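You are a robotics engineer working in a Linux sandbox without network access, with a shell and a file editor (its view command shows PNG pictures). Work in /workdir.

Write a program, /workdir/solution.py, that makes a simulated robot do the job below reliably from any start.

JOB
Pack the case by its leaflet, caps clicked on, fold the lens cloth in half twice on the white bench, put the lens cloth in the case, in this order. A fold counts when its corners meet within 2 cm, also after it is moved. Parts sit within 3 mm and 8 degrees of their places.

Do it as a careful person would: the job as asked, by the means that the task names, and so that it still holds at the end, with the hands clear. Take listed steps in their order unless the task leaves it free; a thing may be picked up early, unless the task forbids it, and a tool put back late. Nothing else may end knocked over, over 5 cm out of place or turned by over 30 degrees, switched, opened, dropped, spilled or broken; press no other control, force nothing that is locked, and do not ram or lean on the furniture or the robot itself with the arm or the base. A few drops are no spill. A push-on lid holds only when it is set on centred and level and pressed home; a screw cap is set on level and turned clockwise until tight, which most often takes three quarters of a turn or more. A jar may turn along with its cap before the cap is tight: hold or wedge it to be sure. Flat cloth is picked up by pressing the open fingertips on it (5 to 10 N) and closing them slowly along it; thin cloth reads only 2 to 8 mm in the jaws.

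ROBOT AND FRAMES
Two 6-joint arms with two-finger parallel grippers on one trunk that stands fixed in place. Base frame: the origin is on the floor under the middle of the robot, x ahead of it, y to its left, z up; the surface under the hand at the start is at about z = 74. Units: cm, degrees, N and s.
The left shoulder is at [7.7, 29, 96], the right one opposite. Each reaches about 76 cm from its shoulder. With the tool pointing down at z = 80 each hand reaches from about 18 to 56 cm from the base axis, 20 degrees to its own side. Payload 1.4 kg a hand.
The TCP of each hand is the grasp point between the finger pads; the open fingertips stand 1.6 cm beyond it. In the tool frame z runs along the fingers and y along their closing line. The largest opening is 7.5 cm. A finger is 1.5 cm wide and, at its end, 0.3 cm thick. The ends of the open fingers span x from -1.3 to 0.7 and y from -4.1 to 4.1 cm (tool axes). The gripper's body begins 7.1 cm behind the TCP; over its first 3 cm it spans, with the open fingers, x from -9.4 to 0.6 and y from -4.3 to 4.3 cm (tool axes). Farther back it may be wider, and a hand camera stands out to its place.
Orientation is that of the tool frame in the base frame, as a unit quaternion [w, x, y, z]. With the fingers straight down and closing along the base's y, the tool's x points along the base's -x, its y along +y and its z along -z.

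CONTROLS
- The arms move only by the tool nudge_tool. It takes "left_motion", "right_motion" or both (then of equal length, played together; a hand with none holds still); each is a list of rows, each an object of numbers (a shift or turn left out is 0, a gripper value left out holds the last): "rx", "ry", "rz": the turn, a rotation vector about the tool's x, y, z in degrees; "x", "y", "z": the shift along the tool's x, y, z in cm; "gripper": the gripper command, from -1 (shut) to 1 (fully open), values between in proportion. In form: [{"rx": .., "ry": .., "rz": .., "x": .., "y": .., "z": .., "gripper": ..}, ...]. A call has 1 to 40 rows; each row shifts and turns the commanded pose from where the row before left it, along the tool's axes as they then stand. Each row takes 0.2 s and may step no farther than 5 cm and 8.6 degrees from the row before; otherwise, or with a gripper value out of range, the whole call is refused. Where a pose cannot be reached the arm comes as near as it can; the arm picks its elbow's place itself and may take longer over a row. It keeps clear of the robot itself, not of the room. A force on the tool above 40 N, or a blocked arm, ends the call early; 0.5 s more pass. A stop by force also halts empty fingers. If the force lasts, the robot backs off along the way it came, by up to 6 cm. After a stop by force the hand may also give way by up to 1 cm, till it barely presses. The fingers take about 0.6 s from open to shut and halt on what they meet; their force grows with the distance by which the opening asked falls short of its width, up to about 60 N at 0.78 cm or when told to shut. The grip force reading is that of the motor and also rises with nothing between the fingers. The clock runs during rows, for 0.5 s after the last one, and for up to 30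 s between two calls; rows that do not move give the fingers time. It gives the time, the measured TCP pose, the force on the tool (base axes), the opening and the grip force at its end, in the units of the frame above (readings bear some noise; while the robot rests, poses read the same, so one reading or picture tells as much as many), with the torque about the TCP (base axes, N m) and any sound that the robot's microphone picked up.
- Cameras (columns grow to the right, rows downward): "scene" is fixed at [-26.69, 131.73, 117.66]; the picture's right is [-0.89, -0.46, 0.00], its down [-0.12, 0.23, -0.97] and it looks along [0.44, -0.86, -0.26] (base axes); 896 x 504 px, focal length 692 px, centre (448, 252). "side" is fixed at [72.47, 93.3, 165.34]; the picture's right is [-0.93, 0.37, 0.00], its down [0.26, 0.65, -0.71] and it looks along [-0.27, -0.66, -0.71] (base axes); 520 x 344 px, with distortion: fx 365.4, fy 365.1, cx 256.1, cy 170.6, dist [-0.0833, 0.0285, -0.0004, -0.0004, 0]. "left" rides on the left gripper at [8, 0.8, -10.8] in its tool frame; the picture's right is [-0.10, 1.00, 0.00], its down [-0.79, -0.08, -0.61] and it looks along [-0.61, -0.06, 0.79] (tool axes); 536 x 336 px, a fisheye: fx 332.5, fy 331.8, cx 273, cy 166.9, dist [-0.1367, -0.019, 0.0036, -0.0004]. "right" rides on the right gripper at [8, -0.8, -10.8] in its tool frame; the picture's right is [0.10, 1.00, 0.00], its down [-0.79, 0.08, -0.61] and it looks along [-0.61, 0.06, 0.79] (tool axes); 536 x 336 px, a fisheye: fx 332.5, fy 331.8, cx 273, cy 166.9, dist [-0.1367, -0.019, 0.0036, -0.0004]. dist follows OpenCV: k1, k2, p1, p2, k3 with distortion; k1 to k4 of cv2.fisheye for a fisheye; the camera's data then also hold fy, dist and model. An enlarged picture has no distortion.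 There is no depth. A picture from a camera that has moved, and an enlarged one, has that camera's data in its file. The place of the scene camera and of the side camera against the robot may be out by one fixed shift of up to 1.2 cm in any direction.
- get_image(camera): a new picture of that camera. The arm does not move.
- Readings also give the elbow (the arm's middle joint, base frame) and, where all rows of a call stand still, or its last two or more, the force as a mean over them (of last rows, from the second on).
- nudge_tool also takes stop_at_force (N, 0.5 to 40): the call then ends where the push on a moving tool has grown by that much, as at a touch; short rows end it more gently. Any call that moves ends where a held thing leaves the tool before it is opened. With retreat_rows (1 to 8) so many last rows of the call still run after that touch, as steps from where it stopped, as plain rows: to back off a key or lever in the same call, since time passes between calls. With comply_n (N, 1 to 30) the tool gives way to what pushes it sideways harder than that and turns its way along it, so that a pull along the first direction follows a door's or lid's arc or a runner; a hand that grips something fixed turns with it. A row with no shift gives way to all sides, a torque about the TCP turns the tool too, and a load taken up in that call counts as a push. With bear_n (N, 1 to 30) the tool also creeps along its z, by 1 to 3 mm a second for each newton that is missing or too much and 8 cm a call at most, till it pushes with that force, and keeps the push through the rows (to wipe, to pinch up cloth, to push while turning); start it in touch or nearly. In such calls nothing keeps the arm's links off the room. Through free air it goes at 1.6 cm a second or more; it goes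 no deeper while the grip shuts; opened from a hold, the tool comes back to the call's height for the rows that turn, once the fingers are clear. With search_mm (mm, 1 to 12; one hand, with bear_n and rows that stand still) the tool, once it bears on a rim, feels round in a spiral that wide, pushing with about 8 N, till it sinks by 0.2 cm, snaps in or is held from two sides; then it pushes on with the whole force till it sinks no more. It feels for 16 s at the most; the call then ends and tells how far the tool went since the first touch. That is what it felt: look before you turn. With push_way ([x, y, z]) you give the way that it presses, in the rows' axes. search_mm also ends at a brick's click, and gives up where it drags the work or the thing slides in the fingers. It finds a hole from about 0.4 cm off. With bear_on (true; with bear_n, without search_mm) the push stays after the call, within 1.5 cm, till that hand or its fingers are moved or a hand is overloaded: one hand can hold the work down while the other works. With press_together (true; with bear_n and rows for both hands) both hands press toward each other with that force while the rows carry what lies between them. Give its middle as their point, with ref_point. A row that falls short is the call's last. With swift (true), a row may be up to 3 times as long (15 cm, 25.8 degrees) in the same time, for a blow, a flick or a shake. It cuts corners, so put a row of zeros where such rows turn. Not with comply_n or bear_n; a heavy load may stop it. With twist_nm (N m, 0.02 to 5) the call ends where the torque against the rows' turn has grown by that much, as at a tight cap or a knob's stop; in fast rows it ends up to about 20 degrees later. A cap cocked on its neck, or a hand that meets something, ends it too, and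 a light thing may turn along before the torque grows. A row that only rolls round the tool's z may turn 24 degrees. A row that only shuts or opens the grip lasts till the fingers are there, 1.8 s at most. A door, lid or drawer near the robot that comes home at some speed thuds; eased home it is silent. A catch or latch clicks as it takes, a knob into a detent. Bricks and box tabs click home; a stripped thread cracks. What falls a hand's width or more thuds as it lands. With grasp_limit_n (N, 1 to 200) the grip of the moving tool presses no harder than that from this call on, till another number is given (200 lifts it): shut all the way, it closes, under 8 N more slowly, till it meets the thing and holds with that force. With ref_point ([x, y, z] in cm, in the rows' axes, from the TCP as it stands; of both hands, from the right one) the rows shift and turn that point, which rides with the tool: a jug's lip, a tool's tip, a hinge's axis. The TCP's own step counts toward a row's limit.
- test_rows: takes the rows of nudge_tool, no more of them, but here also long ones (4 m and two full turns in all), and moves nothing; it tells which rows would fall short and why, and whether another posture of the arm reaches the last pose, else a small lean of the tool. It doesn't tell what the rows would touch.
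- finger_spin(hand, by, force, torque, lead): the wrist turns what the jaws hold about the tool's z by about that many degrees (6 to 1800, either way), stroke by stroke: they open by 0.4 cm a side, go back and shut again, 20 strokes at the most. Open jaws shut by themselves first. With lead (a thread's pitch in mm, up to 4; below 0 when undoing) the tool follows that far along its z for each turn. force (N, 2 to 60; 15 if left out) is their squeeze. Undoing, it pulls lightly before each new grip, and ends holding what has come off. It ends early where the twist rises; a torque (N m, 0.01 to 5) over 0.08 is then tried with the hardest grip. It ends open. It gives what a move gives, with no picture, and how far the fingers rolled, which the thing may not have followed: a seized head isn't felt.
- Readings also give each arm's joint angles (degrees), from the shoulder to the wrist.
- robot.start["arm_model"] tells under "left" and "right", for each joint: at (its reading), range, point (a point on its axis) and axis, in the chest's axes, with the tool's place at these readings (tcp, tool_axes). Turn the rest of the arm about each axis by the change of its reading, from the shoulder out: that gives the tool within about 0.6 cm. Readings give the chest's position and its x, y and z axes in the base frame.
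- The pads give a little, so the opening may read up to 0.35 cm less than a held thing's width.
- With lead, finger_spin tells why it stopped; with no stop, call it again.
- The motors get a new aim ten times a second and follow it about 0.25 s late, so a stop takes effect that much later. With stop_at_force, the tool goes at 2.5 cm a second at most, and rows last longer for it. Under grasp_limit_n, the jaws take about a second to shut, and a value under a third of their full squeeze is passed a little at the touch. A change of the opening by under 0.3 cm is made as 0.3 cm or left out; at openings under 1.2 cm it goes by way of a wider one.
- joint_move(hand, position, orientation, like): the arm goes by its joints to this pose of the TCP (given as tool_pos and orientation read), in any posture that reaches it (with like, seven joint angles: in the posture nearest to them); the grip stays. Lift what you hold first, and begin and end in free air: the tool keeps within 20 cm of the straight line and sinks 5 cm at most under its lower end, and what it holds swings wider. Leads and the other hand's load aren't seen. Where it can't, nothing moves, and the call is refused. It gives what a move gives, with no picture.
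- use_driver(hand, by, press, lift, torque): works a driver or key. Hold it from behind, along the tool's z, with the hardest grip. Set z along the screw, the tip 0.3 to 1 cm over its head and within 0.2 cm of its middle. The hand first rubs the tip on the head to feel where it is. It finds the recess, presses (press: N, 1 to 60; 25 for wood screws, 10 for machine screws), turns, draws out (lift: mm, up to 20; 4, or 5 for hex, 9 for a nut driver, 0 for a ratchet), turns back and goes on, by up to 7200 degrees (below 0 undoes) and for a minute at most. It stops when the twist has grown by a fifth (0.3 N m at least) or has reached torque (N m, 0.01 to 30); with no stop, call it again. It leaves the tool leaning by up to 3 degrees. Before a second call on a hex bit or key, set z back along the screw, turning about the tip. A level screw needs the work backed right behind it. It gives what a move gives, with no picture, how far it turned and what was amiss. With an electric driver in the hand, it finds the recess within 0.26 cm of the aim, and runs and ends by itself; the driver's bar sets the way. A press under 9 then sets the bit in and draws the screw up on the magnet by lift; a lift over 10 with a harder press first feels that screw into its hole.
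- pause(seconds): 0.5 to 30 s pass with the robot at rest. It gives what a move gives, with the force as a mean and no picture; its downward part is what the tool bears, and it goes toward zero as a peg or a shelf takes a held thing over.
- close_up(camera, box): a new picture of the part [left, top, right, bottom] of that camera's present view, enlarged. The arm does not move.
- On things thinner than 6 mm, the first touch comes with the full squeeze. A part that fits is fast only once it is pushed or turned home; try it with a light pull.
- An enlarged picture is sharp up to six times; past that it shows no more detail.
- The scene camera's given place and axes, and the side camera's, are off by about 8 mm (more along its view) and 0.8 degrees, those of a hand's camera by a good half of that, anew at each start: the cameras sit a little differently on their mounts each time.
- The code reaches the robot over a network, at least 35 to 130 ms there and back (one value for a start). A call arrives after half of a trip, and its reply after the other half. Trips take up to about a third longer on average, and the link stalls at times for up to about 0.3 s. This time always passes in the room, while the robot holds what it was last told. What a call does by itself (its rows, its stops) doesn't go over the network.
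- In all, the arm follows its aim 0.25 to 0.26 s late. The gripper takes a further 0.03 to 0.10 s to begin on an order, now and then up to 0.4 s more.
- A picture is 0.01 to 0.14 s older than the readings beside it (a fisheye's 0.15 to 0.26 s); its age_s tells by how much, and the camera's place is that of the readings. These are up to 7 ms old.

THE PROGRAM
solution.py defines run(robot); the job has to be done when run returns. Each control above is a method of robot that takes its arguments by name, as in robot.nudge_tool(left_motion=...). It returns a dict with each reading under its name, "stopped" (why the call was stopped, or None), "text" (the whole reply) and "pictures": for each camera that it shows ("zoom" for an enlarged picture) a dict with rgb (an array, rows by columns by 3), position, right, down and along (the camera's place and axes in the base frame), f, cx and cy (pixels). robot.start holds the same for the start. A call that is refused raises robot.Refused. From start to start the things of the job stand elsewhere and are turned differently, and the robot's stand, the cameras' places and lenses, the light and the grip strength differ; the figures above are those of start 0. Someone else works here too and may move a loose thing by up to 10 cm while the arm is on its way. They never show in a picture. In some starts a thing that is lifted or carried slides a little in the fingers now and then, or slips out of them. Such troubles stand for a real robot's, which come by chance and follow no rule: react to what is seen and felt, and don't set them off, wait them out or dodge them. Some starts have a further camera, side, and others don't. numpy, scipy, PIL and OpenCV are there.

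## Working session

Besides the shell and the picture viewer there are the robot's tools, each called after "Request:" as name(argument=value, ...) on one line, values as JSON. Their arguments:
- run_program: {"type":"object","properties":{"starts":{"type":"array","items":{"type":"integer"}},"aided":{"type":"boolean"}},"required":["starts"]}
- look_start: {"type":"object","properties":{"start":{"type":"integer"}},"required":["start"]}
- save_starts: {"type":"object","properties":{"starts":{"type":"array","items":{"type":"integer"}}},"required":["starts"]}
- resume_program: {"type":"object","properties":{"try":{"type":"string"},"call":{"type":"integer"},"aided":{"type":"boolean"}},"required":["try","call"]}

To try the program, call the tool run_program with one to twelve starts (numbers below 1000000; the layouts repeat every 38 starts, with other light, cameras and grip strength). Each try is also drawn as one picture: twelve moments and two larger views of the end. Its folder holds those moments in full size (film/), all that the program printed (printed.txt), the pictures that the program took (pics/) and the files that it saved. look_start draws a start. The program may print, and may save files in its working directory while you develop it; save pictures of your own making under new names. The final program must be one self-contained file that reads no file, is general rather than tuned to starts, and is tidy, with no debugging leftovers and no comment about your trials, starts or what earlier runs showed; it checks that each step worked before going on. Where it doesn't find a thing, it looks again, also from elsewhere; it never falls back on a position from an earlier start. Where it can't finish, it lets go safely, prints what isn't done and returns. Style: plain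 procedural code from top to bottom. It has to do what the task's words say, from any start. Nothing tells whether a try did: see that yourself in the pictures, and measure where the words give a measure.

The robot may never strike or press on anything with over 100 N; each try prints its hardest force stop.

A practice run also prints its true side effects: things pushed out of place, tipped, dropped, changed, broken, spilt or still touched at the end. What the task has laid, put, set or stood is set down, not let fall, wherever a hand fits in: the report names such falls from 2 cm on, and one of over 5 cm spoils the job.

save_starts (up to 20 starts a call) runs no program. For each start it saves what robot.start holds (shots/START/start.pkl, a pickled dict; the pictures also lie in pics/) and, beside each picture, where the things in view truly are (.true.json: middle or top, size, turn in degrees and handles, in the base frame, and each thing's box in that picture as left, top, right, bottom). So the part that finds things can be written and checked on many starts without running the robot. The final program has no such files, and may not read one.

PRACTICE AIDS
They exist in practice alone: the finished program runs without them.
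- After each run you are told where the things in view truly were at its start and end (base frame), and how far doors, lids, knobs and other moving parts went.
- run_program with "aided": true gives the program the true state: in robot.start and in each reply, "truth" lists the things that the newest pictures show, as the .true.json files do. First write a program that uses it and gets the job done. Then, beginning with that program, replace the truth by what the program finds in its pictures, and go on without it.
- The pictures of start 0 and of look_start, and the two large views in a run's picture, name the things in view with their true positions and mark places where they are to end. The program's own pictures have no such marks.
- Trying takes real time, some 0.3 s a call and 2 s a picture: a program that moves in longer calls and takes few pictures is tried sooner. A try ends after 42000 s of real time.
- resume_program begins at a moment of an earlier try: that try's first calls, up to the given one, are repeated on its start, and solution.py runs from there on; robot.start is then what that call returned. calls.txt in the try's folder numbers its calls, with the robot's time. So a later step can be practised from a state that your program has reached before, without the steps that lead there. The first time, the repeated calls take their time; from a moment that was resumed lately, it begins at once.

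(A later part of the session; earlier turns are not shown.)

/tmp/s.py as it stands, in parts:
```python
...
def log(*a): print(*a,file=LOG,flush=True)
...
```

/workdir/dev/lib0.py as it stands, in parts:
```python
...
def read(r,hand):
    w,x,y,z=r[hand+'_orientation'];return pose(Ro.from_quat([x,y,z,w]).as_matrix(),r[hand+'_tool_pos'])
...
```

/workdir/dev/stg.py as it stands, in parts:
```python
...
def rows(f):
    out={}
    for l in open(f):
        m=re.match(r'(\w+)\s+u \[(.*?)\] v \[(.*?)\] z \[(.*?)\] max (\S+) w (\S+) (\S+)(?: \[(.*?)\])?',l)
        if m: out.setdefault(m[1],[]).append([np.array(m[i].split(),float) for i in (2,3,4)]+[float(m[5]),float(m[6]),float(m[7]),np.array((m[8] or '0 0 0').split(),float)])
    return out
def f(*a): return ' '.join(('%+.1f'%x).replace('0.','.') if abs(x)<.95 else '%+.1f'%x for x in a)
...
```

View /workdir/v/b.png

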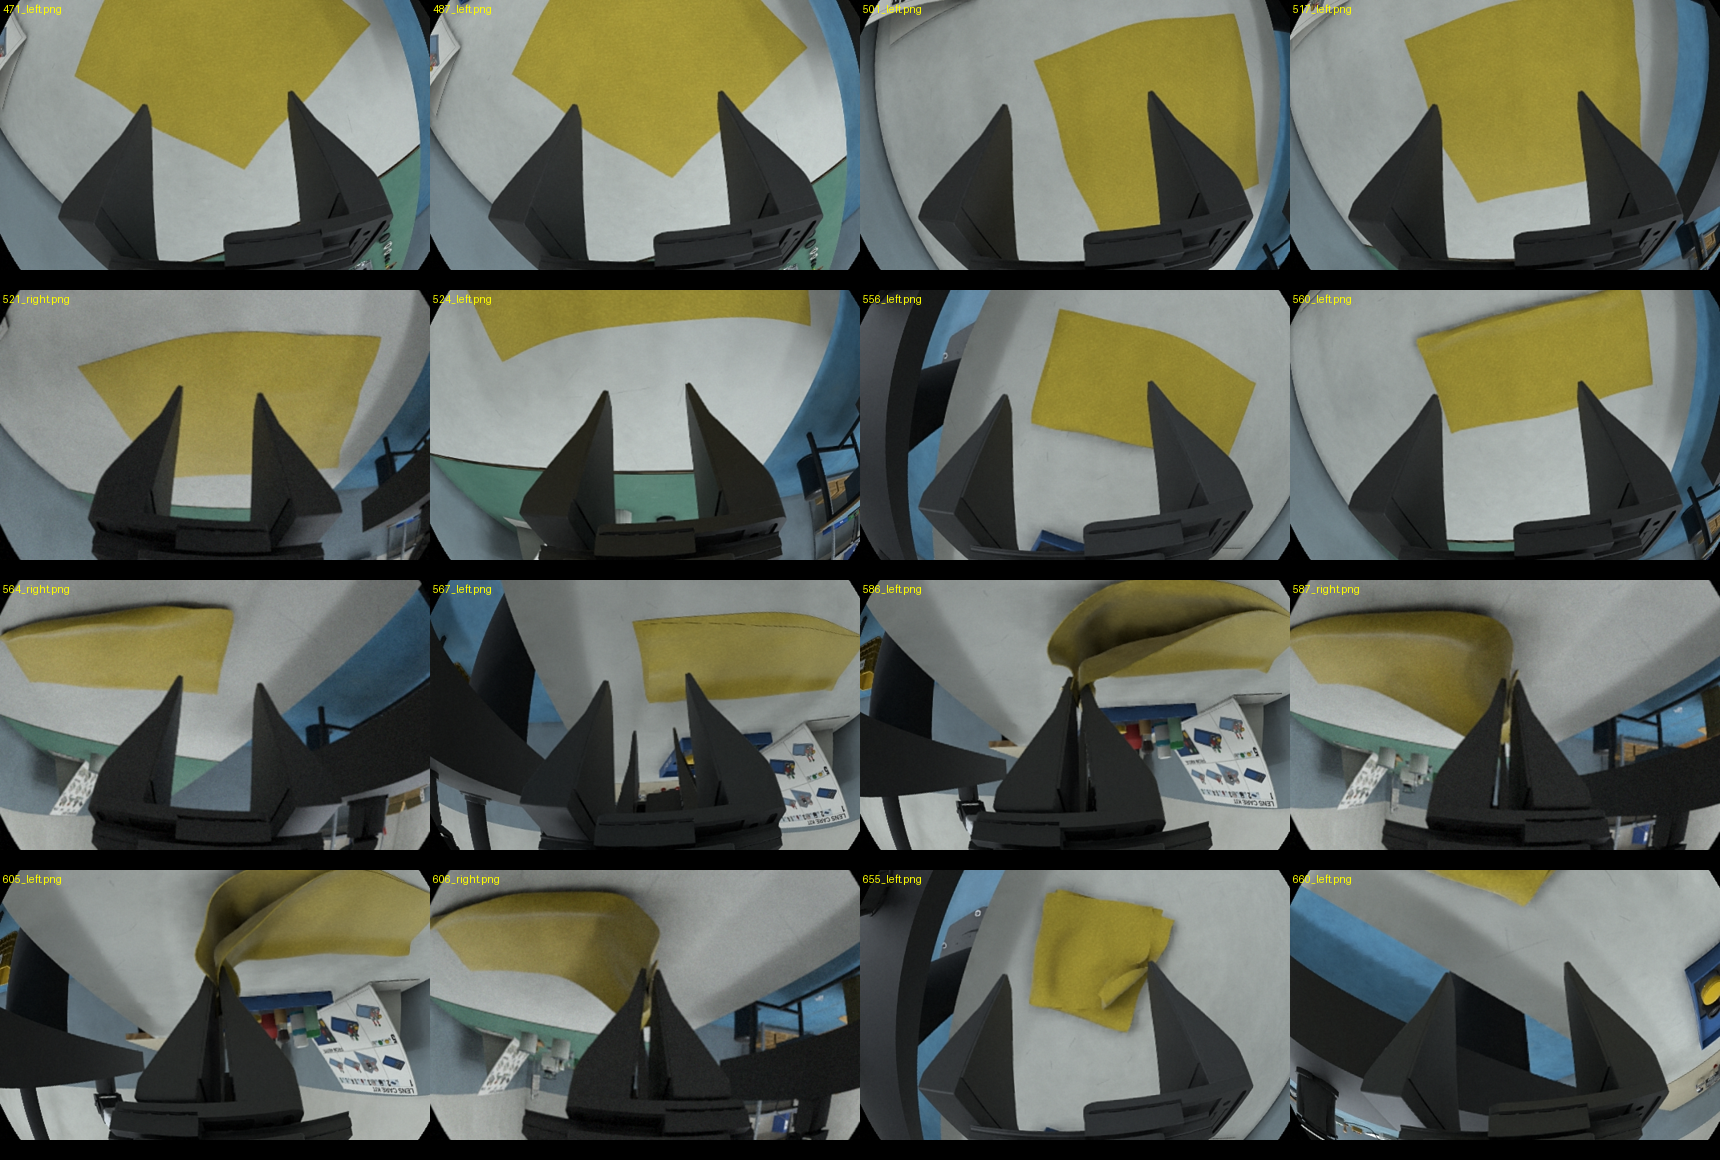

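View /workdir/v/c.png

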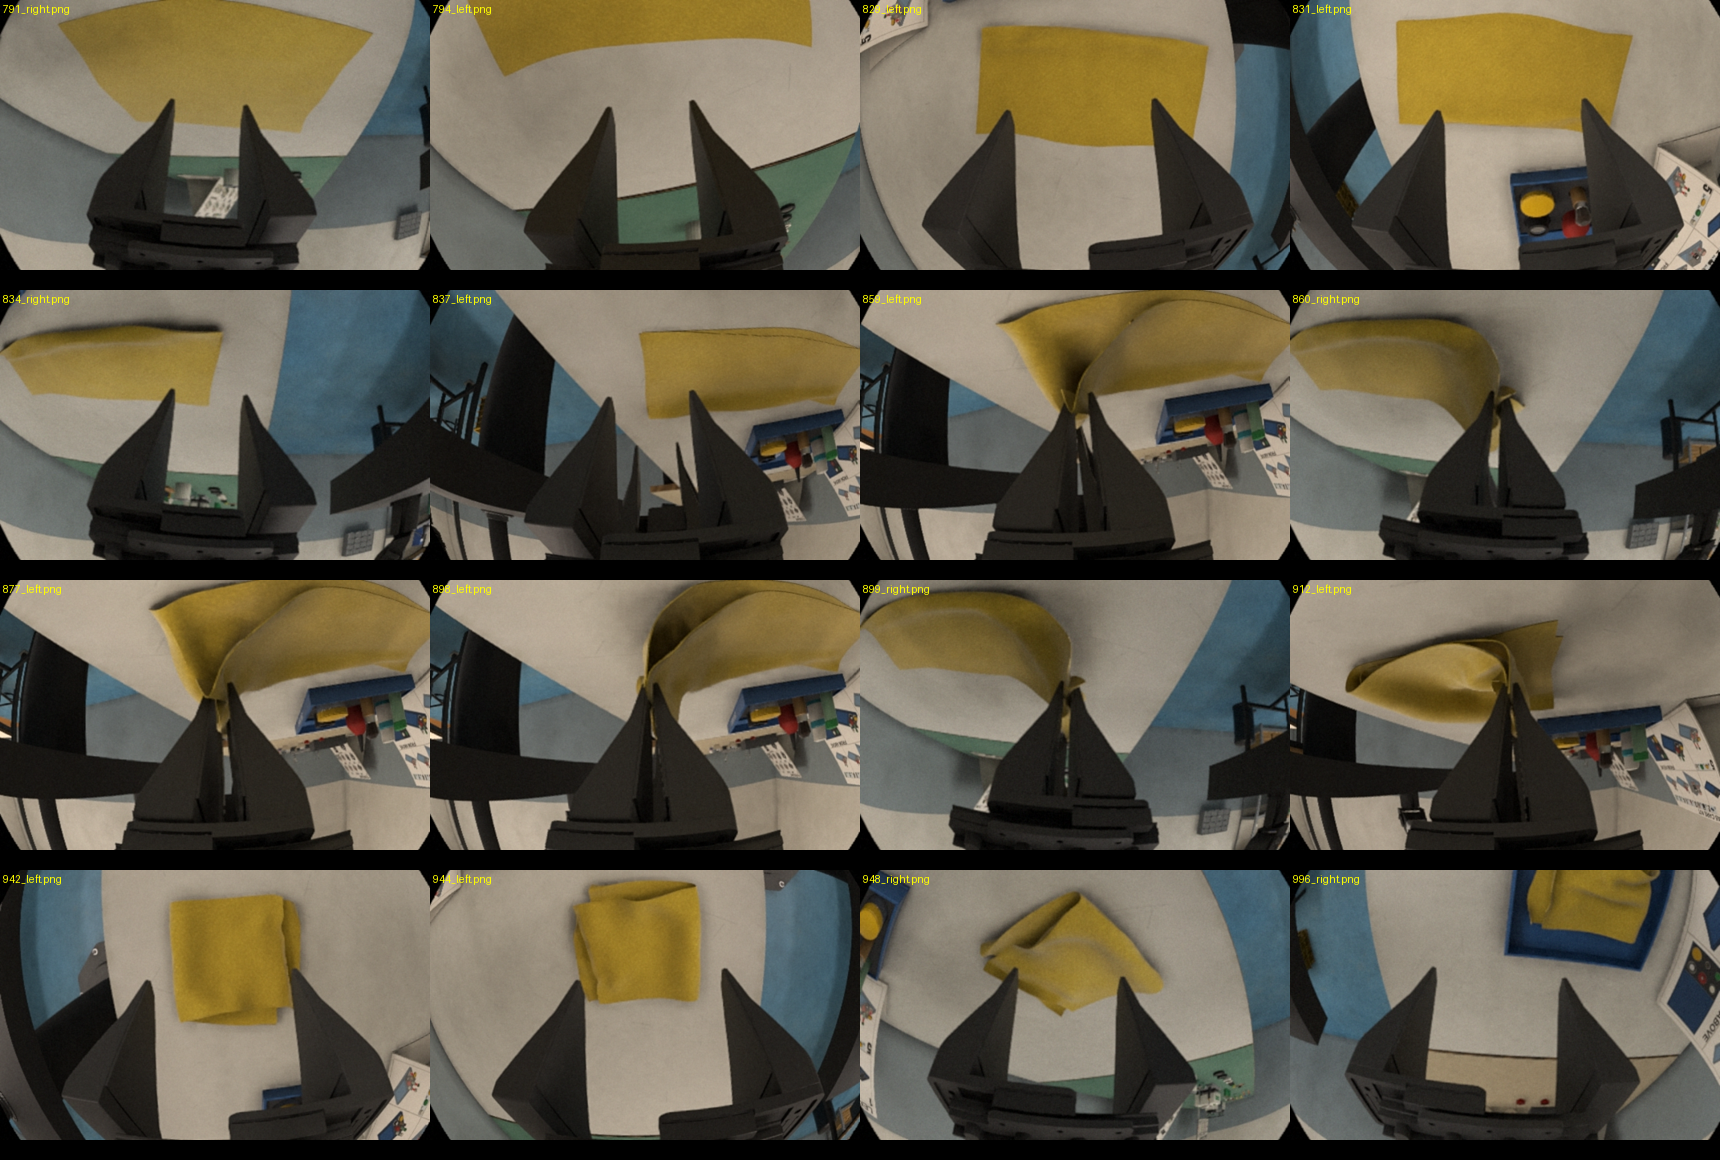

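```bash
cd /workdir/runs; grep -c "met something on its way" */log.txt | grep -v ":0" | tail -30 | tr '\n' ' '; echo; grep -l "clicked" */log.txt | sed 's/_.*//' | uniq -c | tr '\n' ' '; echo; grep -i "left the tool\|leaves the\|slipped out\|has left\|no longer" */log.txt | tail -20 | cut -c1-220; cd ../dev; cat hg5.py; cat opt.py; cat stg.py
```

```text
019_start3/log.txt:2 020_start21/log.txt:2 020_start3/log.txt:2 080_start48/log.txt:2 081_start44/log.txt:2 082_start38/log.txt:1 082_start44/log.txt:2 083_start503/log.txt:1 092_start1262/log.txt:1 096_start2020/log.txt:2 113_start3714/log.txt:1 
      5 079       3 080       3 081       2 082       7 083      10 096       1 098       1 099      12 106      12 110      12 113      12 118      12 119 
125_start4453/log.txt:   ! 105 stopped in row 3 (right hand): the held thing left the tool; the commanded pose is now the measured one stopped in row 3 (right hand): the held thing left the tool; the commanded pose is no
125_start4455/log.txt:   ! 142 stopped in row 4 (left hand): the held thing left the tool; the commanded pose is now the measured one stopped in row 4 (left hand): the held thing left the tool; the commanded pose is now 
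125_start4457/log.txt:   ! 93 stopped in row 4 (left hand): the held thing left the tool; the commanded pose is now the measured one stopped in row 4 (left hand): the held thing left the tool; the commanded pose is now t
125_start4462/log.txt:   ! 94 stopped in row 4 (left hand): the held thing left the tool; the commanded pose is now the measured one stopped in row 4 (left hand): the held thing left the tool; the commanded pose is now t
125_start4479/log.txt:   ! 112 stopped in row 4 (left hand): the held thing left the tool; the commanded pose is now the measured one stopped in row 4 (left hand): the held thing left the tool; the commanded pose is now 
127_start5038/log.txt:   ! 98 stopped in row 4 (right hand): the held thing left the tool; the commanded pose is now the measured one stopped in row 4 (right hand): the held thing left the tool; the commanded pose is now
127_start5047/log.txt:   ! 124 stopped in row 4 (right hand): the held thing left the tool; the commanded pose is now the measured one stopped in row 4 (right hand): the held thing left the tool; the commanded pose is no
127_start5061/log.txt:   ! 94 stopped in row 4 (right hand): the held thing left the tool; the commanded pose is now the measured one stopped in row 4 (right hand): the held thing left the tool; the commanded pose is now
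127_start5085/log.txt:   ! 132 stopped in row 4 (right hand): the held thing left the tool; the commanded pose is now the measured one stopped in row 4 (right hand): the held thing left the tool; the commanded pose is no
127_start5085/log.txt:   ! 348 stopped in row 4 (right hand): the held thing left the tool; the commanded pose is now the measured one stopped in row 4 (right hand): the held thing left the tool; the commanded pose is no
127_start5085/log.txt:   ! 378 stopped in row 4 (left hand): the held thing left the tool; the commanded pose is now the measured one stopped in row 4 (left hand): the held thing left the tool; the commanded pose is now 
127_start5137/log.txt:   ! 105 stopped in row 4 (right hand): the held thing left the tool; the commanded pose is now the measured one stopped in row 4 (right hand): the held thing left the tool; the commanded pose is no
128_start5175/log.txt:   ! 120 stopped in row 1 (right hand): the held thing left the tool; the commanded pose is now the measured one stopped in row 1 (right hand): the held thing left the tool; the commanded pose is no
128_start5177/log.txt:   ! 107 stopped in row 4 (left hand): the held thing left the tool; the commanded pose is now the measured one stopped in row 4 (left hand): the held thing left the tool; the commanded pose is now 
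128_start5201/log.txt:   ! 110 stopped in row 4 (left hand): the held thing left the tool; the commanded pose is now the measured one stopped in row 4 (left hand): the held thing left the tool; the commanded pose is now 
128_start5201/log.txt:   ! 116 stopped in row 3 (left hand): the held thing left the tool; the commanded pose is now the measured one stopped in row 3 (left hand): the held thing left the tool; the commanded pose is now 
128_start5205/log.txt:   ! 107 stopped in row 4 (left hand): the held thing left the tool; the commanded pose is now the measured one stopped in row 4 (left hand): the held thing left the tool; the commanded pose is now 
129_start5177/log.txt:   ! 106 stopped in row 4 (left hand): the held thing left the tool; the commanded pose is now the measured one stopped in row 4 (left hand): the held thing left the tool; the commanded pose is now 
129_start5179/log.txt:   ! 93 stopped in row 4 (left hand): the held thing left the tool; the commanded pose is now the measured one stopped in row 4 (left hand): the held thing left the tool; the commanded pose is now t
129_start5198/log.txt:   ! 98 stopped in row 4 (right hand): the held thing left the tool; the commanded pose is now the measured one stopped in row 4 (right hand): the held thing left the tool; the commanded pose is now
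exec(open('/workdir/dev/tv.py').read().split("if __name__")[0])
import re,glob
sys.path.insert(0,'/workdir/dev');import stg
for r in sys.argv[1:]:
  for d in sorted(glob.glob('/workdir/runs/%s_*'%r)):
    run=d.split('/')[-1]
    try:
        VS,C=load(run);t=open(d+'/log.txt').read();t=t[:t.index('STAGE STRIP')];t=t[t.index('STAGE FLAT'):];n0=int(re.search(r'call (\d+)',t)[1])
        g=np.array(re.search(r'fold 1 gap (\S+) (\S+) shear (\S+) (\S+)',open(d+'/printed.txt').read()).groups(),float)
    except Exception as e: print(run,e);continue
    K=[k for i,k in enumerate(C) if k and i>=n0 and 'corners' in k]
    shut=next(j for j,k in enumerate(K) if k['left_width']<1 and k['right_width']<1)
    lnd=max(j for j,k in enumerate(K[:shut]) if k['left_width']>3.3 and k['right_width']>3.3)
    c=K[0]['corners'];A=unit(c[2]+c[3]-c[0]-c[1]);s=run[:3]+':'+run[-4:]+' L%02d'%(int(run[-4:])%38)+' g '+stg.f(g[0],g[1])+' s '+stg.f(-g[3])+' A'*('again' in t)
    def z(j,h): W['reply']=K[j];return fingertips(h)[2]-74
    for h,idx in (('left',[0,3]),('right',[1,2])):
        s+=' | z '+stg.f(z(lnd,h),z(shut-1,h))+' in '+stg.f(*(K[shut-1]['corners']-c)[idx]@A,*(K[shut]['corners']-c)[idx]@A)+' w %.2f %.2f'%(K[shut][h+'_width'],K[-4][h+'_width'])
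    print(s)
import stg,glob,numpy as np,sys
H={'124':(2.5,.1),'125':(2.5,-.3),'128':(2.7,-.1)}
H.update(eval(sys.argv[1]) if len(sys.argv)>1 else {})
C=[]
for r,h in H.items():
    for d in sorted(glob.glob('/workdir/runs/%s_*'%r)):
        R=stg.rows(d+'/log.txt')
        if 'rel2' not in R: continue
        u,v,z,*o=R['rel2'][0];c=np.c_[u,v,z];c[1:3,:2]+=h;C.append(c)
C=np.array(C);rng=np.random.default_rng(0);N=rng.normal(size=(200,1,1,2))*.3
print('rows hem u, cols hem v',np.arange(-.4,.61,.2).round(1))
for hu in (2.1,2.3,2.5,2.7,2.9):
    s=''
    for hv in np.arange(-.4,.61,.2):
        ok=[]
        for drift in ((0,0),(-.26,-.25)):
            c=np.tile(C,(200,1,1,1));c[:,:,1:3,:2]+=N+np.array(drift)-(hu,hv)
            D=np.linalg.norm(c[:,:,:,None]-c[:,:,None],axis=-1)
            ok.append([D[:,:,[0,1,2,3],[1,2,3,0]].max(-1)<2,D.max((-1,-2))<2])
        ok=np.all(ok,0);s+='  %.2f/%.2f'%(ok[0].mean(),ok[1].mean())
    print(hu,s)
"""per-stage corner mismatches: python3 stg.py run [run..]"""
import sys,glob,re,numpy as np
def rows(f):
    out={}
    for l in open(f):
        m=re.match(r'(\w+)\s+u \[(.*?)\] v \[(.*?)\] z \[(.*?)\] max (\S+) w (\S+) (\S+)(?: \[(.*?)\])?',l)
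        if m: out.setdefault(m[1],[]).append([np.array(m[i].split(),float) for i in (2,3,4)]+[float(m[5]),float(m[6]),float(m[7]),np.array((m[8] or '0 0 0').split(),float)])
    return out
def f(*a): return ' '.join(('%+.1f'%x).replace('0.','.') if abs(x)<.95 else '%+.1f'%x for x in a)
if __name__=='__main__':
  for r in sys.argv[1:]:
    for d in sorted(glob.glob('/workdir/runs/%s_*'%r)):
        try: R=rows(d+'/log.txt')
        except Exception: continue
        s=d.split('/')[-1].replace('_start',':')
        for t in ('strip','shut2','way2'):
            if t in R: u,v,z,*o=R[t][-1 if t=='shut2' else 0];s+=' |%s %s'%(t[:2],f(u[0]-u[3],v[0]-v[3]))+(' n %s'%f(v[1]-v[2]) if t=='strip' else ' z %.1f %.1f w %.2f %.2f'%(z[1],z[2],o[1],o[2]) if t=='shut2' else '')
        for t in ('rel2','end2'):
            if t in R:
                u,v,z,m,*o=R[t][0];s+=' |%s 03 %s 12 %s P %s z %.1f %.1f = %.1f'%(t[:3],f(u[0]-u[3],v[0]-v[3]),f(u[1]-u[2],v[1]-v[2]),f((u[1]+u[2]-u[0]-u[3])/2,(v[1]+v[2]-v[0]-v[3])/2),z[1],z[2],m) if t=='rel2' else ' > %.1f'%m
        print(s)
```

```bash
cd /workdir/dev; cat > sc9.py <<'E'
import stg,glob,re,sys,numpy as np
L=[]
for r in sys.argv[1:]:
  for d in sorted(glob.glob('/workdir/runs/%s_*'%r)):
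    try:
        t=open(d+'/log.txt').read();R=stg.rows(d+'/log.txt')
        g=np.array(re.search(r'fold 1 gap (\S+) (\S+) shear (\S+) (\S+)',open(d+'/printed.txt').read()).groups(),float)
        b=re.findall(r'behind (\S+) (\S+)',t);u,v,z,m,*o=R['rel2'][0];zs=R['shut2'][0]
    except Exception as e: continue
    L.append((-g[3],d.split('/')[-1].replace('_start',':')+' s '+stg.f(-g[3])+' g '+stg.f(g[0],g[1])+' z %.1f %.1f w %.2f'%(zs[2][1],zs[2][2],zs[4])+' b '+' '.join(x+'/'+y for x,y in b).replace('0.0/','0/').replace('/0.0','')+' |03 %s 12 %s P %s z %.1f %.1f = %.1f'%(stg.f(u[0]-u[3],v[0]-v[3]),stg.f(u[1]-u[2],v[1]-v[2]),stg.f((u[1]+u[2]-u[0]-u[3])/2,(v[1]+v[2]-v[0]-v[3])/2),z[1],z[2],m)))
for s,l in sorted(L): print(l)
E
python3 sc9.py 124 125 127 128 129
```

```text
127:5123 s -2.6 g +5.1 -.4 z 1.0 0.1 w 0.38 b 0.67 0 |03 -3.1 +5.3 12 +2.6 +.2 P -1.9 +2.7 z 1.4 0.3 = 7.0
129:5205 s -.7 g +.4 -1.2 z 0.8 1.0 w 0.35 b 0 |03 -.6 +1.2 12 +4.4 -.4 P -.9 +.3 z 1.2 1.2 = 4.4
129:5175 s -.5 g +.1 -.9 z 0.6 0.0 w 0.31 b 0 |03 -.3 +2.0 12 +1.1 +.8 P -2.0 +1.2 z 1.3 1.5 = 3.5
129:5184 s -.4 g +2.2 -.1 z 0.2 0.9 w 0.35 b 1.0 0 |03 -.6 +2.7 12 +1.7 -.9 P -1.2 +1.7 z 1.5 0.7 = 4.1
125:4477 s -.3 g +1.1 -.1 z 0.6 1.2 w 0.32 b 0 |03 +.3 +1.2 12 +1.0 -.3 P -.3 -.3 z 1.1 0.4 = 1.3
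128:5179 s -.3 g +1.4 -.2 z 0.9 0.7 w 0.41 b 0 |03 -.4 +2.0 12 +1.0 -.7 P +.4 +1.3 z 1.2 0.8 = 2.8
124:4407 s -.2 g +.8 -.2 z 0.9 1.0 w 0.34 b 0 |03 +.3 +.8 12 +.8 -.6 P +.5 -1.9 z 1.4 1.2 = 2.9
129:5196 s -.1 g +.7 -.2 z 0.3 0.1 w 0.41 b 0 |03 +.5 +.8 12 +1.3 -.2 P -.2 +.6 z 1.0 1.4 = 1.8
124:4398 s +.1 g +.9 -.2 z 0.4 0.1 w 0.46 b 0 |03 +.5 +.8 12 +.7 -.3 P -.4 +.1 z 0.9 1.3 = 1.5
128:5172 s +.1 g +.3 -.5 z 0.6 1.4 w 0.39 b 0 |03 +.2 +.6 12 +.2 -.2 P +.8 -.1 z 0.9 0.8 = 1.3
128:5194 s +.1 g +.6 -.3 z 0.6 0.1 w 0.47 b 0 |03 +.2 +.6 12 +.7 -.5 P -.1 +.3 z 1.1 1.3 = 1.5
128:5196 s +.1 g +.6 -.1 z 1.0 0.2 w 0.92 b 1.0 0 |03 -.2 +1.0 12 +.1 -.2 P +.0 +1.4 z 1.5 1.4 = 2.4
128:5201 s +.1 g +.2 -.4 z 0.9 1.3 w 0.39 b 0 |03 +.4 +.3 12 +.9 -.5 P +.2 -.1 z 0.6 0.2 = 1.1
128:5205 s +.1 g +.6 -.2 z 0.5 0.1 w 0.45 b 0 |03 +.3 +.6 12 +.6 -.7 P +.4 +.1 z 0.9 1.3 = 1.5
129:5179 s +.1 g +.3 -.3 z 0.3 0.0 w 0.44 b 0 |03 +.2 +.4 12 +.3 -.1 P -.2 -.4 z 1.0 1.2 = 1.3
124:4403 s +.2 g +.3 -.3 z 0.5 0.0 w 0.39 b 0 |03 +.3 +.5 12 +.5 -.2 P +.1 +.5 z 0.9 1.3 = 1.5
125:4476 s +.2 g +.2 -.3 z 0.8 1.3 w 0.40 b 0 |03 +.2 +.3 12 +.5 -.1 P -.0 +.8 z 0.8 0.6 = 1.2
125:4479 s +.2 g +.2 -.1 z 0.3 0.1 w 0.48 b 0 |03 +.3 +.3 12 +.2 -.1 P +.2 +.5 z 0.9 1.2 = 1.3
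129:5172 s +.2 g +.2 -.5 z 0.7 1.3 w 0.40 b 0 |03 +.3 +.5 12 +.4 -.3 P +.5 -.3 z 1.1 0.8 = 1.3
129:5194 s +.2 g +.2 -.1 z 0.4 0.0 w 0.39 b 0 |03 +.4 +.3 12 +.3 -.2 P +.0 -.1 z 1.0 1.3 = 1.2
124:4374 s +.3 g +.5 +.1 z 0.3 0.1 w 0.44 b 0 |03 +.8 +.5 12 +.9 -.4 P +.4 -.0 z 0.9 1.3 = 1.5
124:4400 s +.3 g -.1 -.4 z 0.3 0.0 w 0.44 b 0 |03 +.5 +.2 12 +.6 -.2 P -.4 +.1 z 1.1 1.4 = 1.6
125:4407 s +.3 g +.5 -.0 z 0.2 0.0 w 0.45 b 0 |03 +.9 +.7 12 +.9 -.2 P -.1 +.5 z 1.1 1.3 = 1.6
128:5184 s +.3 g +.3 -.1 z 0.4 0.0 w 0.37 b 0 |03 +.9 +.3 12 +.8 -.1 P -.3 +.2 z 0.9 1.3 = 1.6
124:4379 s +.4 g +.0 -.2 z 0.4 0.1 w 0.48 b 0 |03 +.4 +.0 12 +.9 -.4 P -.2 +.4 z 1.0 1.3 = 1.5
124:4386 s +.4 g +.2 -.2 z 0.3 0.0 w 0.46 b 0 |03 +.5 +.4 12 +.7 -.4 P -.2 +.1 z 1.1 1.3 = 1.4
125:4450 s +.4 g +.3 -.1 z 2.2 0.5 w 0.97 b 1.0 0 |03 +.7 +.6 12 +.7 -.2 P -.1 +1.1 z 1.1 1.4 = 2.0
125:4455 s +.4 g +.0 -.1 z 0.5 0.1 w 0.49 b 0 |03 +.5 +.2 12 +.6 -.4 P -.2 +.1 z 1.0 1.4 = 1.4
125:4462 s +.4 g +.3 -.2 z 0.4 0.0 w 0.44 b 0 |03 +.6 +.4 12 +.6 -.1 P +.1 -.2 z 1.1 1.3 = 1.2
125:4474 s +.4 g +.5 -.0 z 0.8 0.0 w 0.44 b 0 |03 +.4 +.5 12 +.9 -.1 P +.3 +.3 z 1.0 1.4 = 1.4
127:5047 s +.4 g +.0 -.1 z 2.6 1.3 w 0.87 b 0 |03 +1.0 +.7 12 +5.8 +7.9 P -2.2 -3.6 z 0.9 2.0 = 9.8
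127:5152 s +.4 g +.4 -.1 z 0.4 0.0 w 0.38 b 0 |03 +1.0 +.5 12 +.9 -.1 P +.1 +.2 z 1.1 1.3 = 1.5
128:5175 s +.4 g -.4 +.2 z 2.7 0.6 w 0.31 b 0 |03 +1.0 +.0 12 +6.2 -.2 P -2.2 +.6 z 0.2 1.4 = 6.4
128:5177 s +.4 g -.4 -.2 z 0.4 0.1 w 0.46 b 0 |03 +.4 -.2 12 +.5 -.2 P +.2 +.2 z 1.2 1.3 = 1.3
128:5198 s +.4 g +.1 -.1 z 0.4 0.0 w 0.45 b 0 |03 +.1 +.6 12 +.7 -.1 P -.2 +1.1 z 0.9 1.3 = 1.9
128:5199 s +.4 g +.0 -.1 z 0.6 0.4 w 0.35 b 0 |03 +.6 +.3 12 +.6 -.2 P +.2 -.2 z 1.1 1.2 = 1.3
129:5177 s +.4 g -.3 -.1 z 0.6 0.1 w 0.48 b 0 |03 +.4 -.1 12 +.2 -.4 P +.2 +.5 z 0.9 1.2 = 1.3
129:5198 s +.4 g +.1 -.3 z 0.3 0.0 w 0.47 b 0 |03 +.4 +.2 12 +.5 +.0 P -.6 +1.3 z 1.1 1.3 = 2.0
129:5199 s +.4 g -.0 -.2 z 0.4 0.1 w 0.48 b 0 |03 +.3 +.2 12 +.3 -.1 P -.2 -.5 z 1.1 1.4 = 1.4
129:5201 s +.4 g +.5 -.3 z 0.4 0.1 w 0.39 b 0 |03 +.2 +.7 12 +.3 -.1 P -.0 +1.3 z 1.0 1.1 = 2.0
124:4381 s +.5 g +.0 +.0 z 0.8 0.1 w 0.51 b 0 |03 +1.2 +.3 12 +1.1 +.2 P -.4 -.3 z 0.9 1.3 = 1.9
124:4392 s +.5 g +.1 -.1 z 3.2 0.1 w 0.30 b 0 |03 +1.4 +.4 12 +.9 +.0 P -.3 -.4 z 0.3 1.5 = 2.1
124:4396 s +.5 g +.0 +.0 z 0.3 0.1 w 0.51 b 0 |03 +.8 +.3 12 +.8 -.2 P +.2 -.3 z 0.9 1.2 = 1.3
125:4457 s +.5 g +.1 -.1 z 0.6 0.1 w 0.46 b 0 |03 +.6 +.1 12 +.6 -.2 P -.2 +.6 z 1.2 1.4 = 1.6
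127:5038 s +.5 g +.0 +.0 z 0.4 0.1 w 0.44 b 0 |03 +.6 +.2 12 +.5 -.3 P -.0 +.8 z 1.1 1.4 = 1.6
127:5085 s +.5 g +.1 -.1 z 0.1 0.1 w 0.30 b 1.0 1.0 1.0 1.0 1.0 1.0 1.0 1.0 1.0 1.0 0.99 0 |03 -2.4 +4.7 12 +.7 -1.0 P -3.6 +2.9 z 1.3 0.1 = 7.7
128:5190 s +.5 g -.6 -.3 z 1.7 0.0 w 0.31 b 0 |03 +.7 +.2 12 +.4 +.1 P +1.2 -.0 z 0.4 1.0 = 1.8
124:4377 s +.6 g -.2 -1.1 z 0.4 0.1 w 0.30 b 0 |03 +.6 +.3 12 +.6 -.5 P +.7 -.6 z 1.3 1.4 = 1.9
125:4472 s +.6 g -.3 -.1 z 3.1 0.1 w 0.31 b 0 |03 +.6 +.3 12 +.7 +.0 P +1.1 -.2 z 0.3 1.2 = 1.7
127:5023 s +.6 g +.2 -.8 z 2.0 1.6 w 0.40 b 0 |03 +.6 +.2 12 -.1 -.3 P -.1 -.2 z 0.3 0.3 = 0.7
127:5061 s +.6 g +.5 +.1 z 2.9 0.1 w 0.32 b 0 |03 +1.0 +.6 12 +1.0 -.2 P -.6 +.9 z 0.5 1.3 = 2.1
127:5076 s +.6 g +.6 -1.4 z 2.9 0.1 w 0.32 b 0 |03 +1.1 +.6 12 +1.7 -1.0 P -.7 +.2 z 0.3 1.4 = 2.4
127:5114 s +.6 g +.0 +.1 z 1.9 1.9 w 0.40 b 0 |03 +.3 +.2 12 +.2 +.0 P -.2 -.4 z 0.3 0.4 = 0.7
129:5190 s +.6 g -.7 -.3 z 0.3 0.1 w 0.34 b 0 |03 +.8 -.5 12 +.6 -.4 P -.1 +1.0 z 0.6 0.9 = 1.8
124:4401 s +.7 g -.6 -.1 z 1.0 1.4 w 0.36 b 0 |03 +.0 +1.4 12 +1.1 +.2 P -.6 -.0 z 1.2 0.3 = 1.5
125:4453 s +.7 g +.7 -.3 z 1.2 0.6 w 0.40 b 0 |03 +.7 +1.3 12 +1.7 -.3 P -1.6 +2.0 z 1.2 1.0 = 3.6
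125:4468 s +.7 g -.3 +.0 z 1.4 1.3 w 0.39 b 0 |03 +1.3 +.6 12 +1.2 +.0 P -.5 +.0 z 1.2 0.8 = 1.8
127:5099 s +.7 g -.2 +.0 z 2.9 1.0 w 0.46 b 0 |03 +.0 +2.4 12 +6.6 -.7 P -3.6 +1.0 z 0.2 0.9 = 7.4
127:5137 s +.7 g +.1 +.4 z 1.1 0.2 w 0.34 b 0 |03 +.6 +.9 12 +.9 +.1 P -.3 +2.0 z 1.3 1.6 = 2.8
127:5161 s +.8 g -.4 +.0 z 1.5 0.4 w 0.29 b 0 |03 +.1 +1.4 12 +1.4 +.2 P -1.3 +.7 z 1.2 0.3 = 2.4
```

View /workdir/v/a.png

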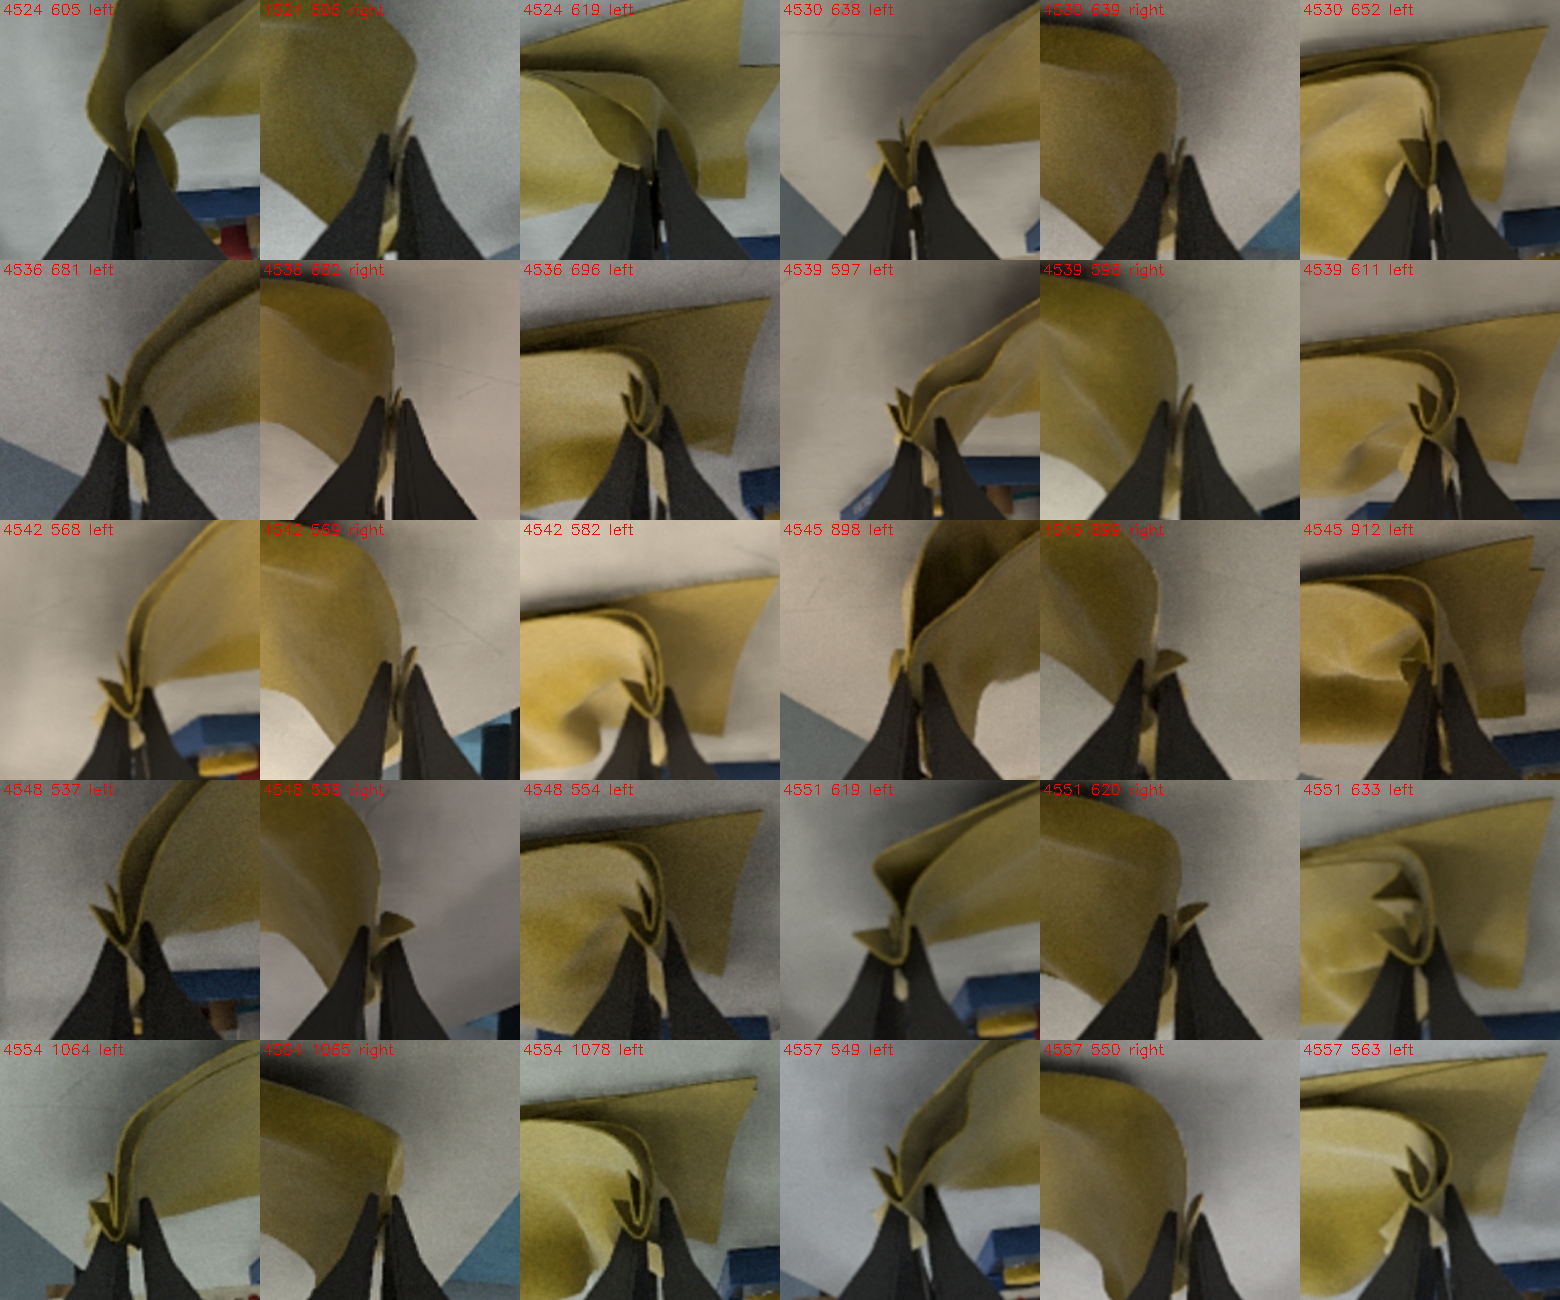

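```bash
cd /workdir/dev; cat tv.py | head -30; cat z1.py z4.py; grep -n "def cloth_share" -A14 p7.py; grep -n "def see_corner" -A45 p7.py; grep -v "^   !" ../runs/128_start5196/log.txt | sed -n '/STAGE STRIP/,$p' | cut -c1-190 | head -50
```

```text
"""rectified views: python3 dev/tv.py run cx,cy half n0:n1 [z]"""
import sys,os,pickle;os.chdir('/workdir')
exec(''.join(open(f'dev/p{i}.py').read() for i in range(1,9)))
note=lambda *a:None
np.set_printoptions(precision=2,suppress=True,linewidth=200)
class Lazy(dict):
    def __missing__(s,k):
        if k!='image': raise KeyError(k)
        s[k]=cv2.imdecode(s['jpg'],1).astype(np.float32)/np.float32(s['white']);return s[k]
def load(run):
    VS,S,C=pickle.load(open(f'runs/{run}/d.pkl','rb'));W.update(S)
    VS=[Lazy(v) for v in VS]
    for v in VS: v['jpg']=v.pop('image')
    return VS,C
def rect_view(v,c,half,z=74.2,s=10):
    xs=c[0]+np.arange(half[0],-half[0],-1/s);ys=c[1]+np.arange(half[1],-half[1],-1/s);P=grid_points(xs,ys,z);px=project(v,P)
    im=(sample(v['image'],px)*in_picture(v,px)[:,None]).reshape(len(xs),len(ys),3);im=np.ascontiguousarray((im[...,::-1]*200).clip(0,255).astype(np.uint8))
    def at(p): return (int((c[1]+half[1]-p[1])*s),int((c[0]+half[0]-p[0])*s))
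    for k in range(-40,80,5):
        cv2.line(im,at((k,c[1]+half[1])),at((k,c[1]+half[1]-.6)),(0,0,255));cv2.line(im,at((c[0]+half[0],k)),at((c[0]+half[0]-.6,k)),(0,0,255))
    cv2.drawMarker(im,at((v['tool']@TIP)[:2,3]),(255,0,0),0,10);cv2.putText(im,f"{v['hand']} {v['n']}",(4,22),0,.45,(0,0,255))
    return im
if __name__=='__main__':
    ims=[]
    for a in sys.argv[1:]:
        run,c,ns=a.split(':');VS,C=load(run);c=np.array(eval(c));n0,n1=eval(ns)
        for v in VS:
            if n0<=v['n']<=n1 and v['dist'] is not None: ims.append(rect_view(v,c,(18,12)));print(v['n'],v['hand'],v['camera'][:3,3],(v['tool']@TIP)[:3,3])
    cv2.imwrite('v/a.png',np.hstack(ims))



FR={};H=['left'];MOCK=os.getcwd().startswith('/tmp/mock');CC=[None]
_call3=call
def call(tool_name,**a):
    r=_call3(tool_name,**a)
    for t in r.get('truth',[]):
        if t['name']=='lens cloth' and 'own_corners' in t: CC[0]=(len(CALLS),np.array(t['own_corners']));CALLS[-1]['corners']=CC[0][1]
    return r
def tc(): return CC[0][1] if CC[0] and CC[0][0]==len(CALLS) else true_cloth() if 'truth' in W['robot'].start and not MOCK else None
def st(tag,pic=False):
    r=tc()
    if r is None: return
    u=FR.get('u',np.array([1.,0]))
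    if FR.get('follow'): u=direction(bearing(fingertips(W['active'])[:2]-r[:,:2].mean(0))+135)
    M=np.c_[u,[-u[1],u[0]]];o=r[2,:2] if FR.get('follow') or 'o' not in FR else FR['o'];c=(r[:,:2]-o)@M;d=norm(r[:,None]-r[None])
    tp=[np.r_[(fingertips(h)[:2]-o)@M,fingertips(h)[2]-74].round(1) for h in (['left'] if not FR.get('follow') else [W['active']])]
    log(f'{tag:7s} u',c[:,0].round(1),'v',c[:,1].round(1),'z',(r[:,2]-74).round(1),'max',d.max().round(1),'w',opening('left'),opening('right'),*tp,len(CALLS))
    if pic: scenepic(tag,r.mean(0)+[-4,-6,2],half=(85,50))
    return r
def gaps(r): return '%.1f/%.1f'%(norm(r[:,None]-r[None]).max(),norm((r[:,None]-r[None])[...,:2]).max())
_note1=note
def note(tag):
    if type(tag)==tuple:
        if tag[0]=='stage':
            log('STAGE',tag[1],'call',len(CALLS),W['reply']['time_s'],round(time.time()-T0),tag[2]);dump()
            if tag[1]=='PACKED' and 'truth' in W['robot'].start and not MOCK: verdict()
            c=tc()
            if tag[1]=='STRIP' and c is not None: c=c[:,:2];FR.update(u=unit(c[0]+c[3]-c[1]-c[2]),o=c[2]);st('strip')
            if tag[1]=='PACKET': FR['follow']=1
        elif tag[0]=='scoop':
            _,t,ends,way=tag;way=np.r_[way,0];r=tc();c=np.zeros((4,3)) if r is None else np.c_[(r[:,:2]-FR['o'])@np.c_[FR['u'],[-FR['u'][1],FR['u'][0]]],r[:,2]-74]
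            log('  ',t,*['| %.1f %.1f %.1f'%((fingertips(h)-(ends[h]@TIP)[:3,3])@way+opening(h)/2,np.degrees(tool_now(h)[2,1]*np.sign(tool_now(h)[:3,1]@way)),opening(h)) for h in SIDE if h in ends],c[:,int(abs(way[1])>.7)].round(1),c[1:3,2].round(1))
        elif tag[0] in('fold','drag','aim','cost') or tag[0]=='pair' and tag[1]>6: log(*tag)
        else: _note1(tag)
    elif tag.endswith('2') or tag in('nipped','left','dragged'):
        r=st(tag,tag in FR.get('pics',('rel2','end2')))
        if tag in('rel2','end2','left') and r is not None: print(tag,gaps(r),end=' ')
    elif tag=='rel':
        c=tc()
        if c is None: return
        U=unit((c[1]+c[2]-c[0]-c[3])[:2]);u,v=c[:,:2]@U,c[:,:2]@direction(bearing(U)-90)
        print('fold 1 gap %.1f %.1f shear %.1f %.1f'%(v[0]-v[3],v[1]-v[2],u[0]-u[3],u[1]-u[2]),end=' ')
T0=time.time()
if MOCK:
    def cloth_share(*a): return 0
    def pack_case(_p=pack_case):
        if os.environ.get('PACK'): return _p()
        for n in ORDER: W['scene'][n]=goal_of(n)
    def slide(piece,goal,goal_line,_s=slide): _s(piece,goal,goal_line);FR['slid']=(goal,goal_line)
    def see_cloth(hand,piece):
        if 'slid' in FR: piece=(*FR.pop('slid'),*piece[2:])
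        if min(piece[2:])>18: piece=(*piece[:2],28.2,28.2)
        return spots((*piece[:2],piece[2]+.5,piece[3]+.5),np.array([-1,-1,1,1]),np.array([-1,1,1,-1]))

def pack_case(): pass
def verdict(): pass
def stow(*a): pass
_run4=run
def run(robot):
    globals().update(VAR.get(START,{}))
    if START in VAR: print(VAR[START])
    try: _run4(robot)
    except Exception: log(traceback.format_exc());print('CRASH',traceback.format_exc()[-200:])
    dump()
VAR={}
def tipstate(tag,way,stays):
    r=tc();c=np.zeros((4,3)) if r is None else np.c_[(r[:,:2]-FR['o'])@np.c_[FR['u'],[-FR['u'][1],FR['u'][0]]],r[:,2]-74]
    log('  ',tag,*['| %.2f %.1f %.1f'%(fingertips(h)@way+opening(h)/2-stays[h],np.degrees(tool_now(h)[2,1]*np.sign(tool_now(h)[:3,1]@way)),opening(h)) for h in SIDE],c[:,0].round(1),c[1:3,2].round(1))
112:def cloth_share(view, point, reach):
113-    """How much of a level patch around the point the view shows to be cloth."""
114-    patch = grid_points(*(np.linspace(-reach, reach, 9) + point[:2, None]), point[2])
115-    return (yellowness(sample(view['image'], project(view, patch))) > .5).mean()
116-
117-
94:def see_corner(view, place, course, leg=1.5, height=.15):
95-    """The corner of the cloth that lies near the place and points along the course, or None if it is hidden.
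96-
97-    It is the corner of the right angle that just holds the cloth's tip, over legs of the given length.
98-    """
99-    steps = np.arange(-3 - leg, 4, .05)
100-    places = place + steps[:, None, None] * direction(course - 45) + steps[:, None] * direction(course + 45)
101-    pixels = project(view, np.dstack([places, np.full(places.shape[:2], BENCH + height)]))
102-    seen = usable(view, pixels)
103-    yellow = ((yellowness(sample(view['image'], pixels)) > .5) & seen).astype(np.uint8)
104-    cells = np.argwhere(cv2.morphologyEx(yellow, cv2.MORPH_OPEN, np.ones((5, 5))))
105-    if not len(cells):
106-        return None
107-    i, j = cells[cells.sum(1) > cells.sum(1).max() - leg / .05].max(0)
108-    plain = 10 < min(i, j) and max(i, j) < len(steps) - 6 and seen[norm(places - places[i, j]) < .7].all()
109-    return places[i, j] if plain else None
110-
111-
112-def cloth_share(view, point, reach):
113-    """How much of a level patch around the point the view shows to be cloth."""
114-    patch = grid_points(*(np.linspace(-reach, reach, 9) + point[:2, None]), point[2])
115-    return (yellowness(sample(view['image'], project(view, patch))) > .5).mean()
116-
117-
STAGE STRIP call 77 206.4 423 (array([46.5 , 19.57]), 89.44908905029297, 13.922410011291504, 27.89531898498535)
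strip   u [28.3  0.1  0.  28.1] v [ 0.3 -0.1  0.  -0.4] z [0.2 0.2 0.1 0.1] max 28.3 w 7.49 7.46 [14.7 -2.  16.5] 77
cost fold the strip 0.5
aim leans [ 0. 35.  0.] [ 0. 40.  0.]
cost look at the cloth 0.7
aim right [32.49 12.75] [32.54 12.9 ]
cost look at the cloth 0.7
aim left [32.62 26.67] [32.52 26.67]
landed2 u [28.3  0.1  0.  28.1] v [ 0.3 -0.1  0.  -0.4] z [0.2 0.2 0.1 0.1] max 28.3 w 5.88 5.85 [ 0.  -2.4 -0.1] 92
aim jam left 0.87
aim jam left 0.92
shut2   u [27.9  2.6  2.2 27.8] v [ 0.  -0.9 -0.6 -0.7] z [0.2 1.  0.2 0.1] max 25.7 w 0.92 0.39 [ 2.9 -2.6  0.6] 100
aim behind 1.0 0.0
lifted2 u [28.   3.1  0.4 27.8] v [ 0.  -0.9 -1.5 -0.7] z [0.2 5.  0.1 0.1] max 27.6 w 0.92 0.39 [ 3.4 -2.6  4.6] 103
cost look at the cloth 0.7
aim left [32.62 26.67] [32.56 25.87]
landed2 u [27.9  0.3 -0.1 27.8] v [ 0.1 -1.5 -0.9 -0.7] z [0.2 1.  0.1 0.1] max 28.0 w 5.9 0.39 [ 0.3 -3.4 -0. ] 115
shut2   u [27.4  2.9  2.9 27.5] v [ 0.5 -2.  -1.6 -0.4] z [0.2 1.  1.2 0.1] max 24.7 w 0.37 0.39 [ 2.5 -3.5 -0.1] 119
aim behind 0.0 0.0
lifted2 u [27.4  3.4  3.4 27.5] v [ 0.5 -2.  -1.6 -0.4] z [0.2 4.9 5.2 0.1] max 24.7 w 0.36 0.39 [ 3.1 -3.6  3.9] 122
way2    u [13.5 -1.2 -1.2 13.6] v [ 3.7 -2.  -1.6  2.7] z [ 0.2 11.3 11.5  0.1] max 19.3 w 0.36 0.39 [-1.2 -3.7 10.4] 126
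aim far [47.53 28.03] 89.44908905029297 None [48.05 15.05] [48.2  30.47]
aim far [48.2  30.47] 96.21526387284607 None [48.11 15.6 ] [46.44 30.93]
aim far [46.44 30.93] 98.16489524198232 [45.88 30.65] [48.18 15.3 ] [45.99 30.56]
aim far [45.88 30.65] 98.53400665469596 [46.   30.82] [49.53 15.75] [47.24 31.  ]
aim far [46.   30.82] 103.16775134200564 3.0
laid2   u [13.6 11.  11.  13.8] v [4.4 2.6 3.  3.3] z [0.2 2.1 2.3 0.1] max 3.7 w 0.36 0.39 [11.   1.1  0.9] 139
free2   u [13.6  9.7  9.9 13.7] v [4.5 3.6 3.7 3.4] z [0.2 1.9 2.1 0.1] max 4.4 w 3.46 3.48 [10.9  1.1  5.8] 144
borne2  u [13.6 10.  10.2 13.7] v [4.5 3.8 4.  3.5] z [0.2 1.9 2.  0.1] max 4.1 w 1.16 1.18 [ 7.9  0.4 -0.1] 155
stroked2 u [12.7 12.7 12.4 13. ] v [4.6 5.2 5.6 3.6] z [0.1 1.6 1.4 0. ] max 2.5 w 7.21 7.22 [10.1  0.9  6.8] 157
rel2    u [13.5 13.7 13.6 13.7] v [4.5 5.3 5.5 3.5] z [0.1 1.5 1.4 0. ] max 2.4 w 1.23 7.22 [8.3 0.4 7. ] 166
STAGE PACKET call 173 344.9 771 (array([43.39, 22.84]), 108.4349479675293, 14.757988929748535, 15.311386108398438)
```

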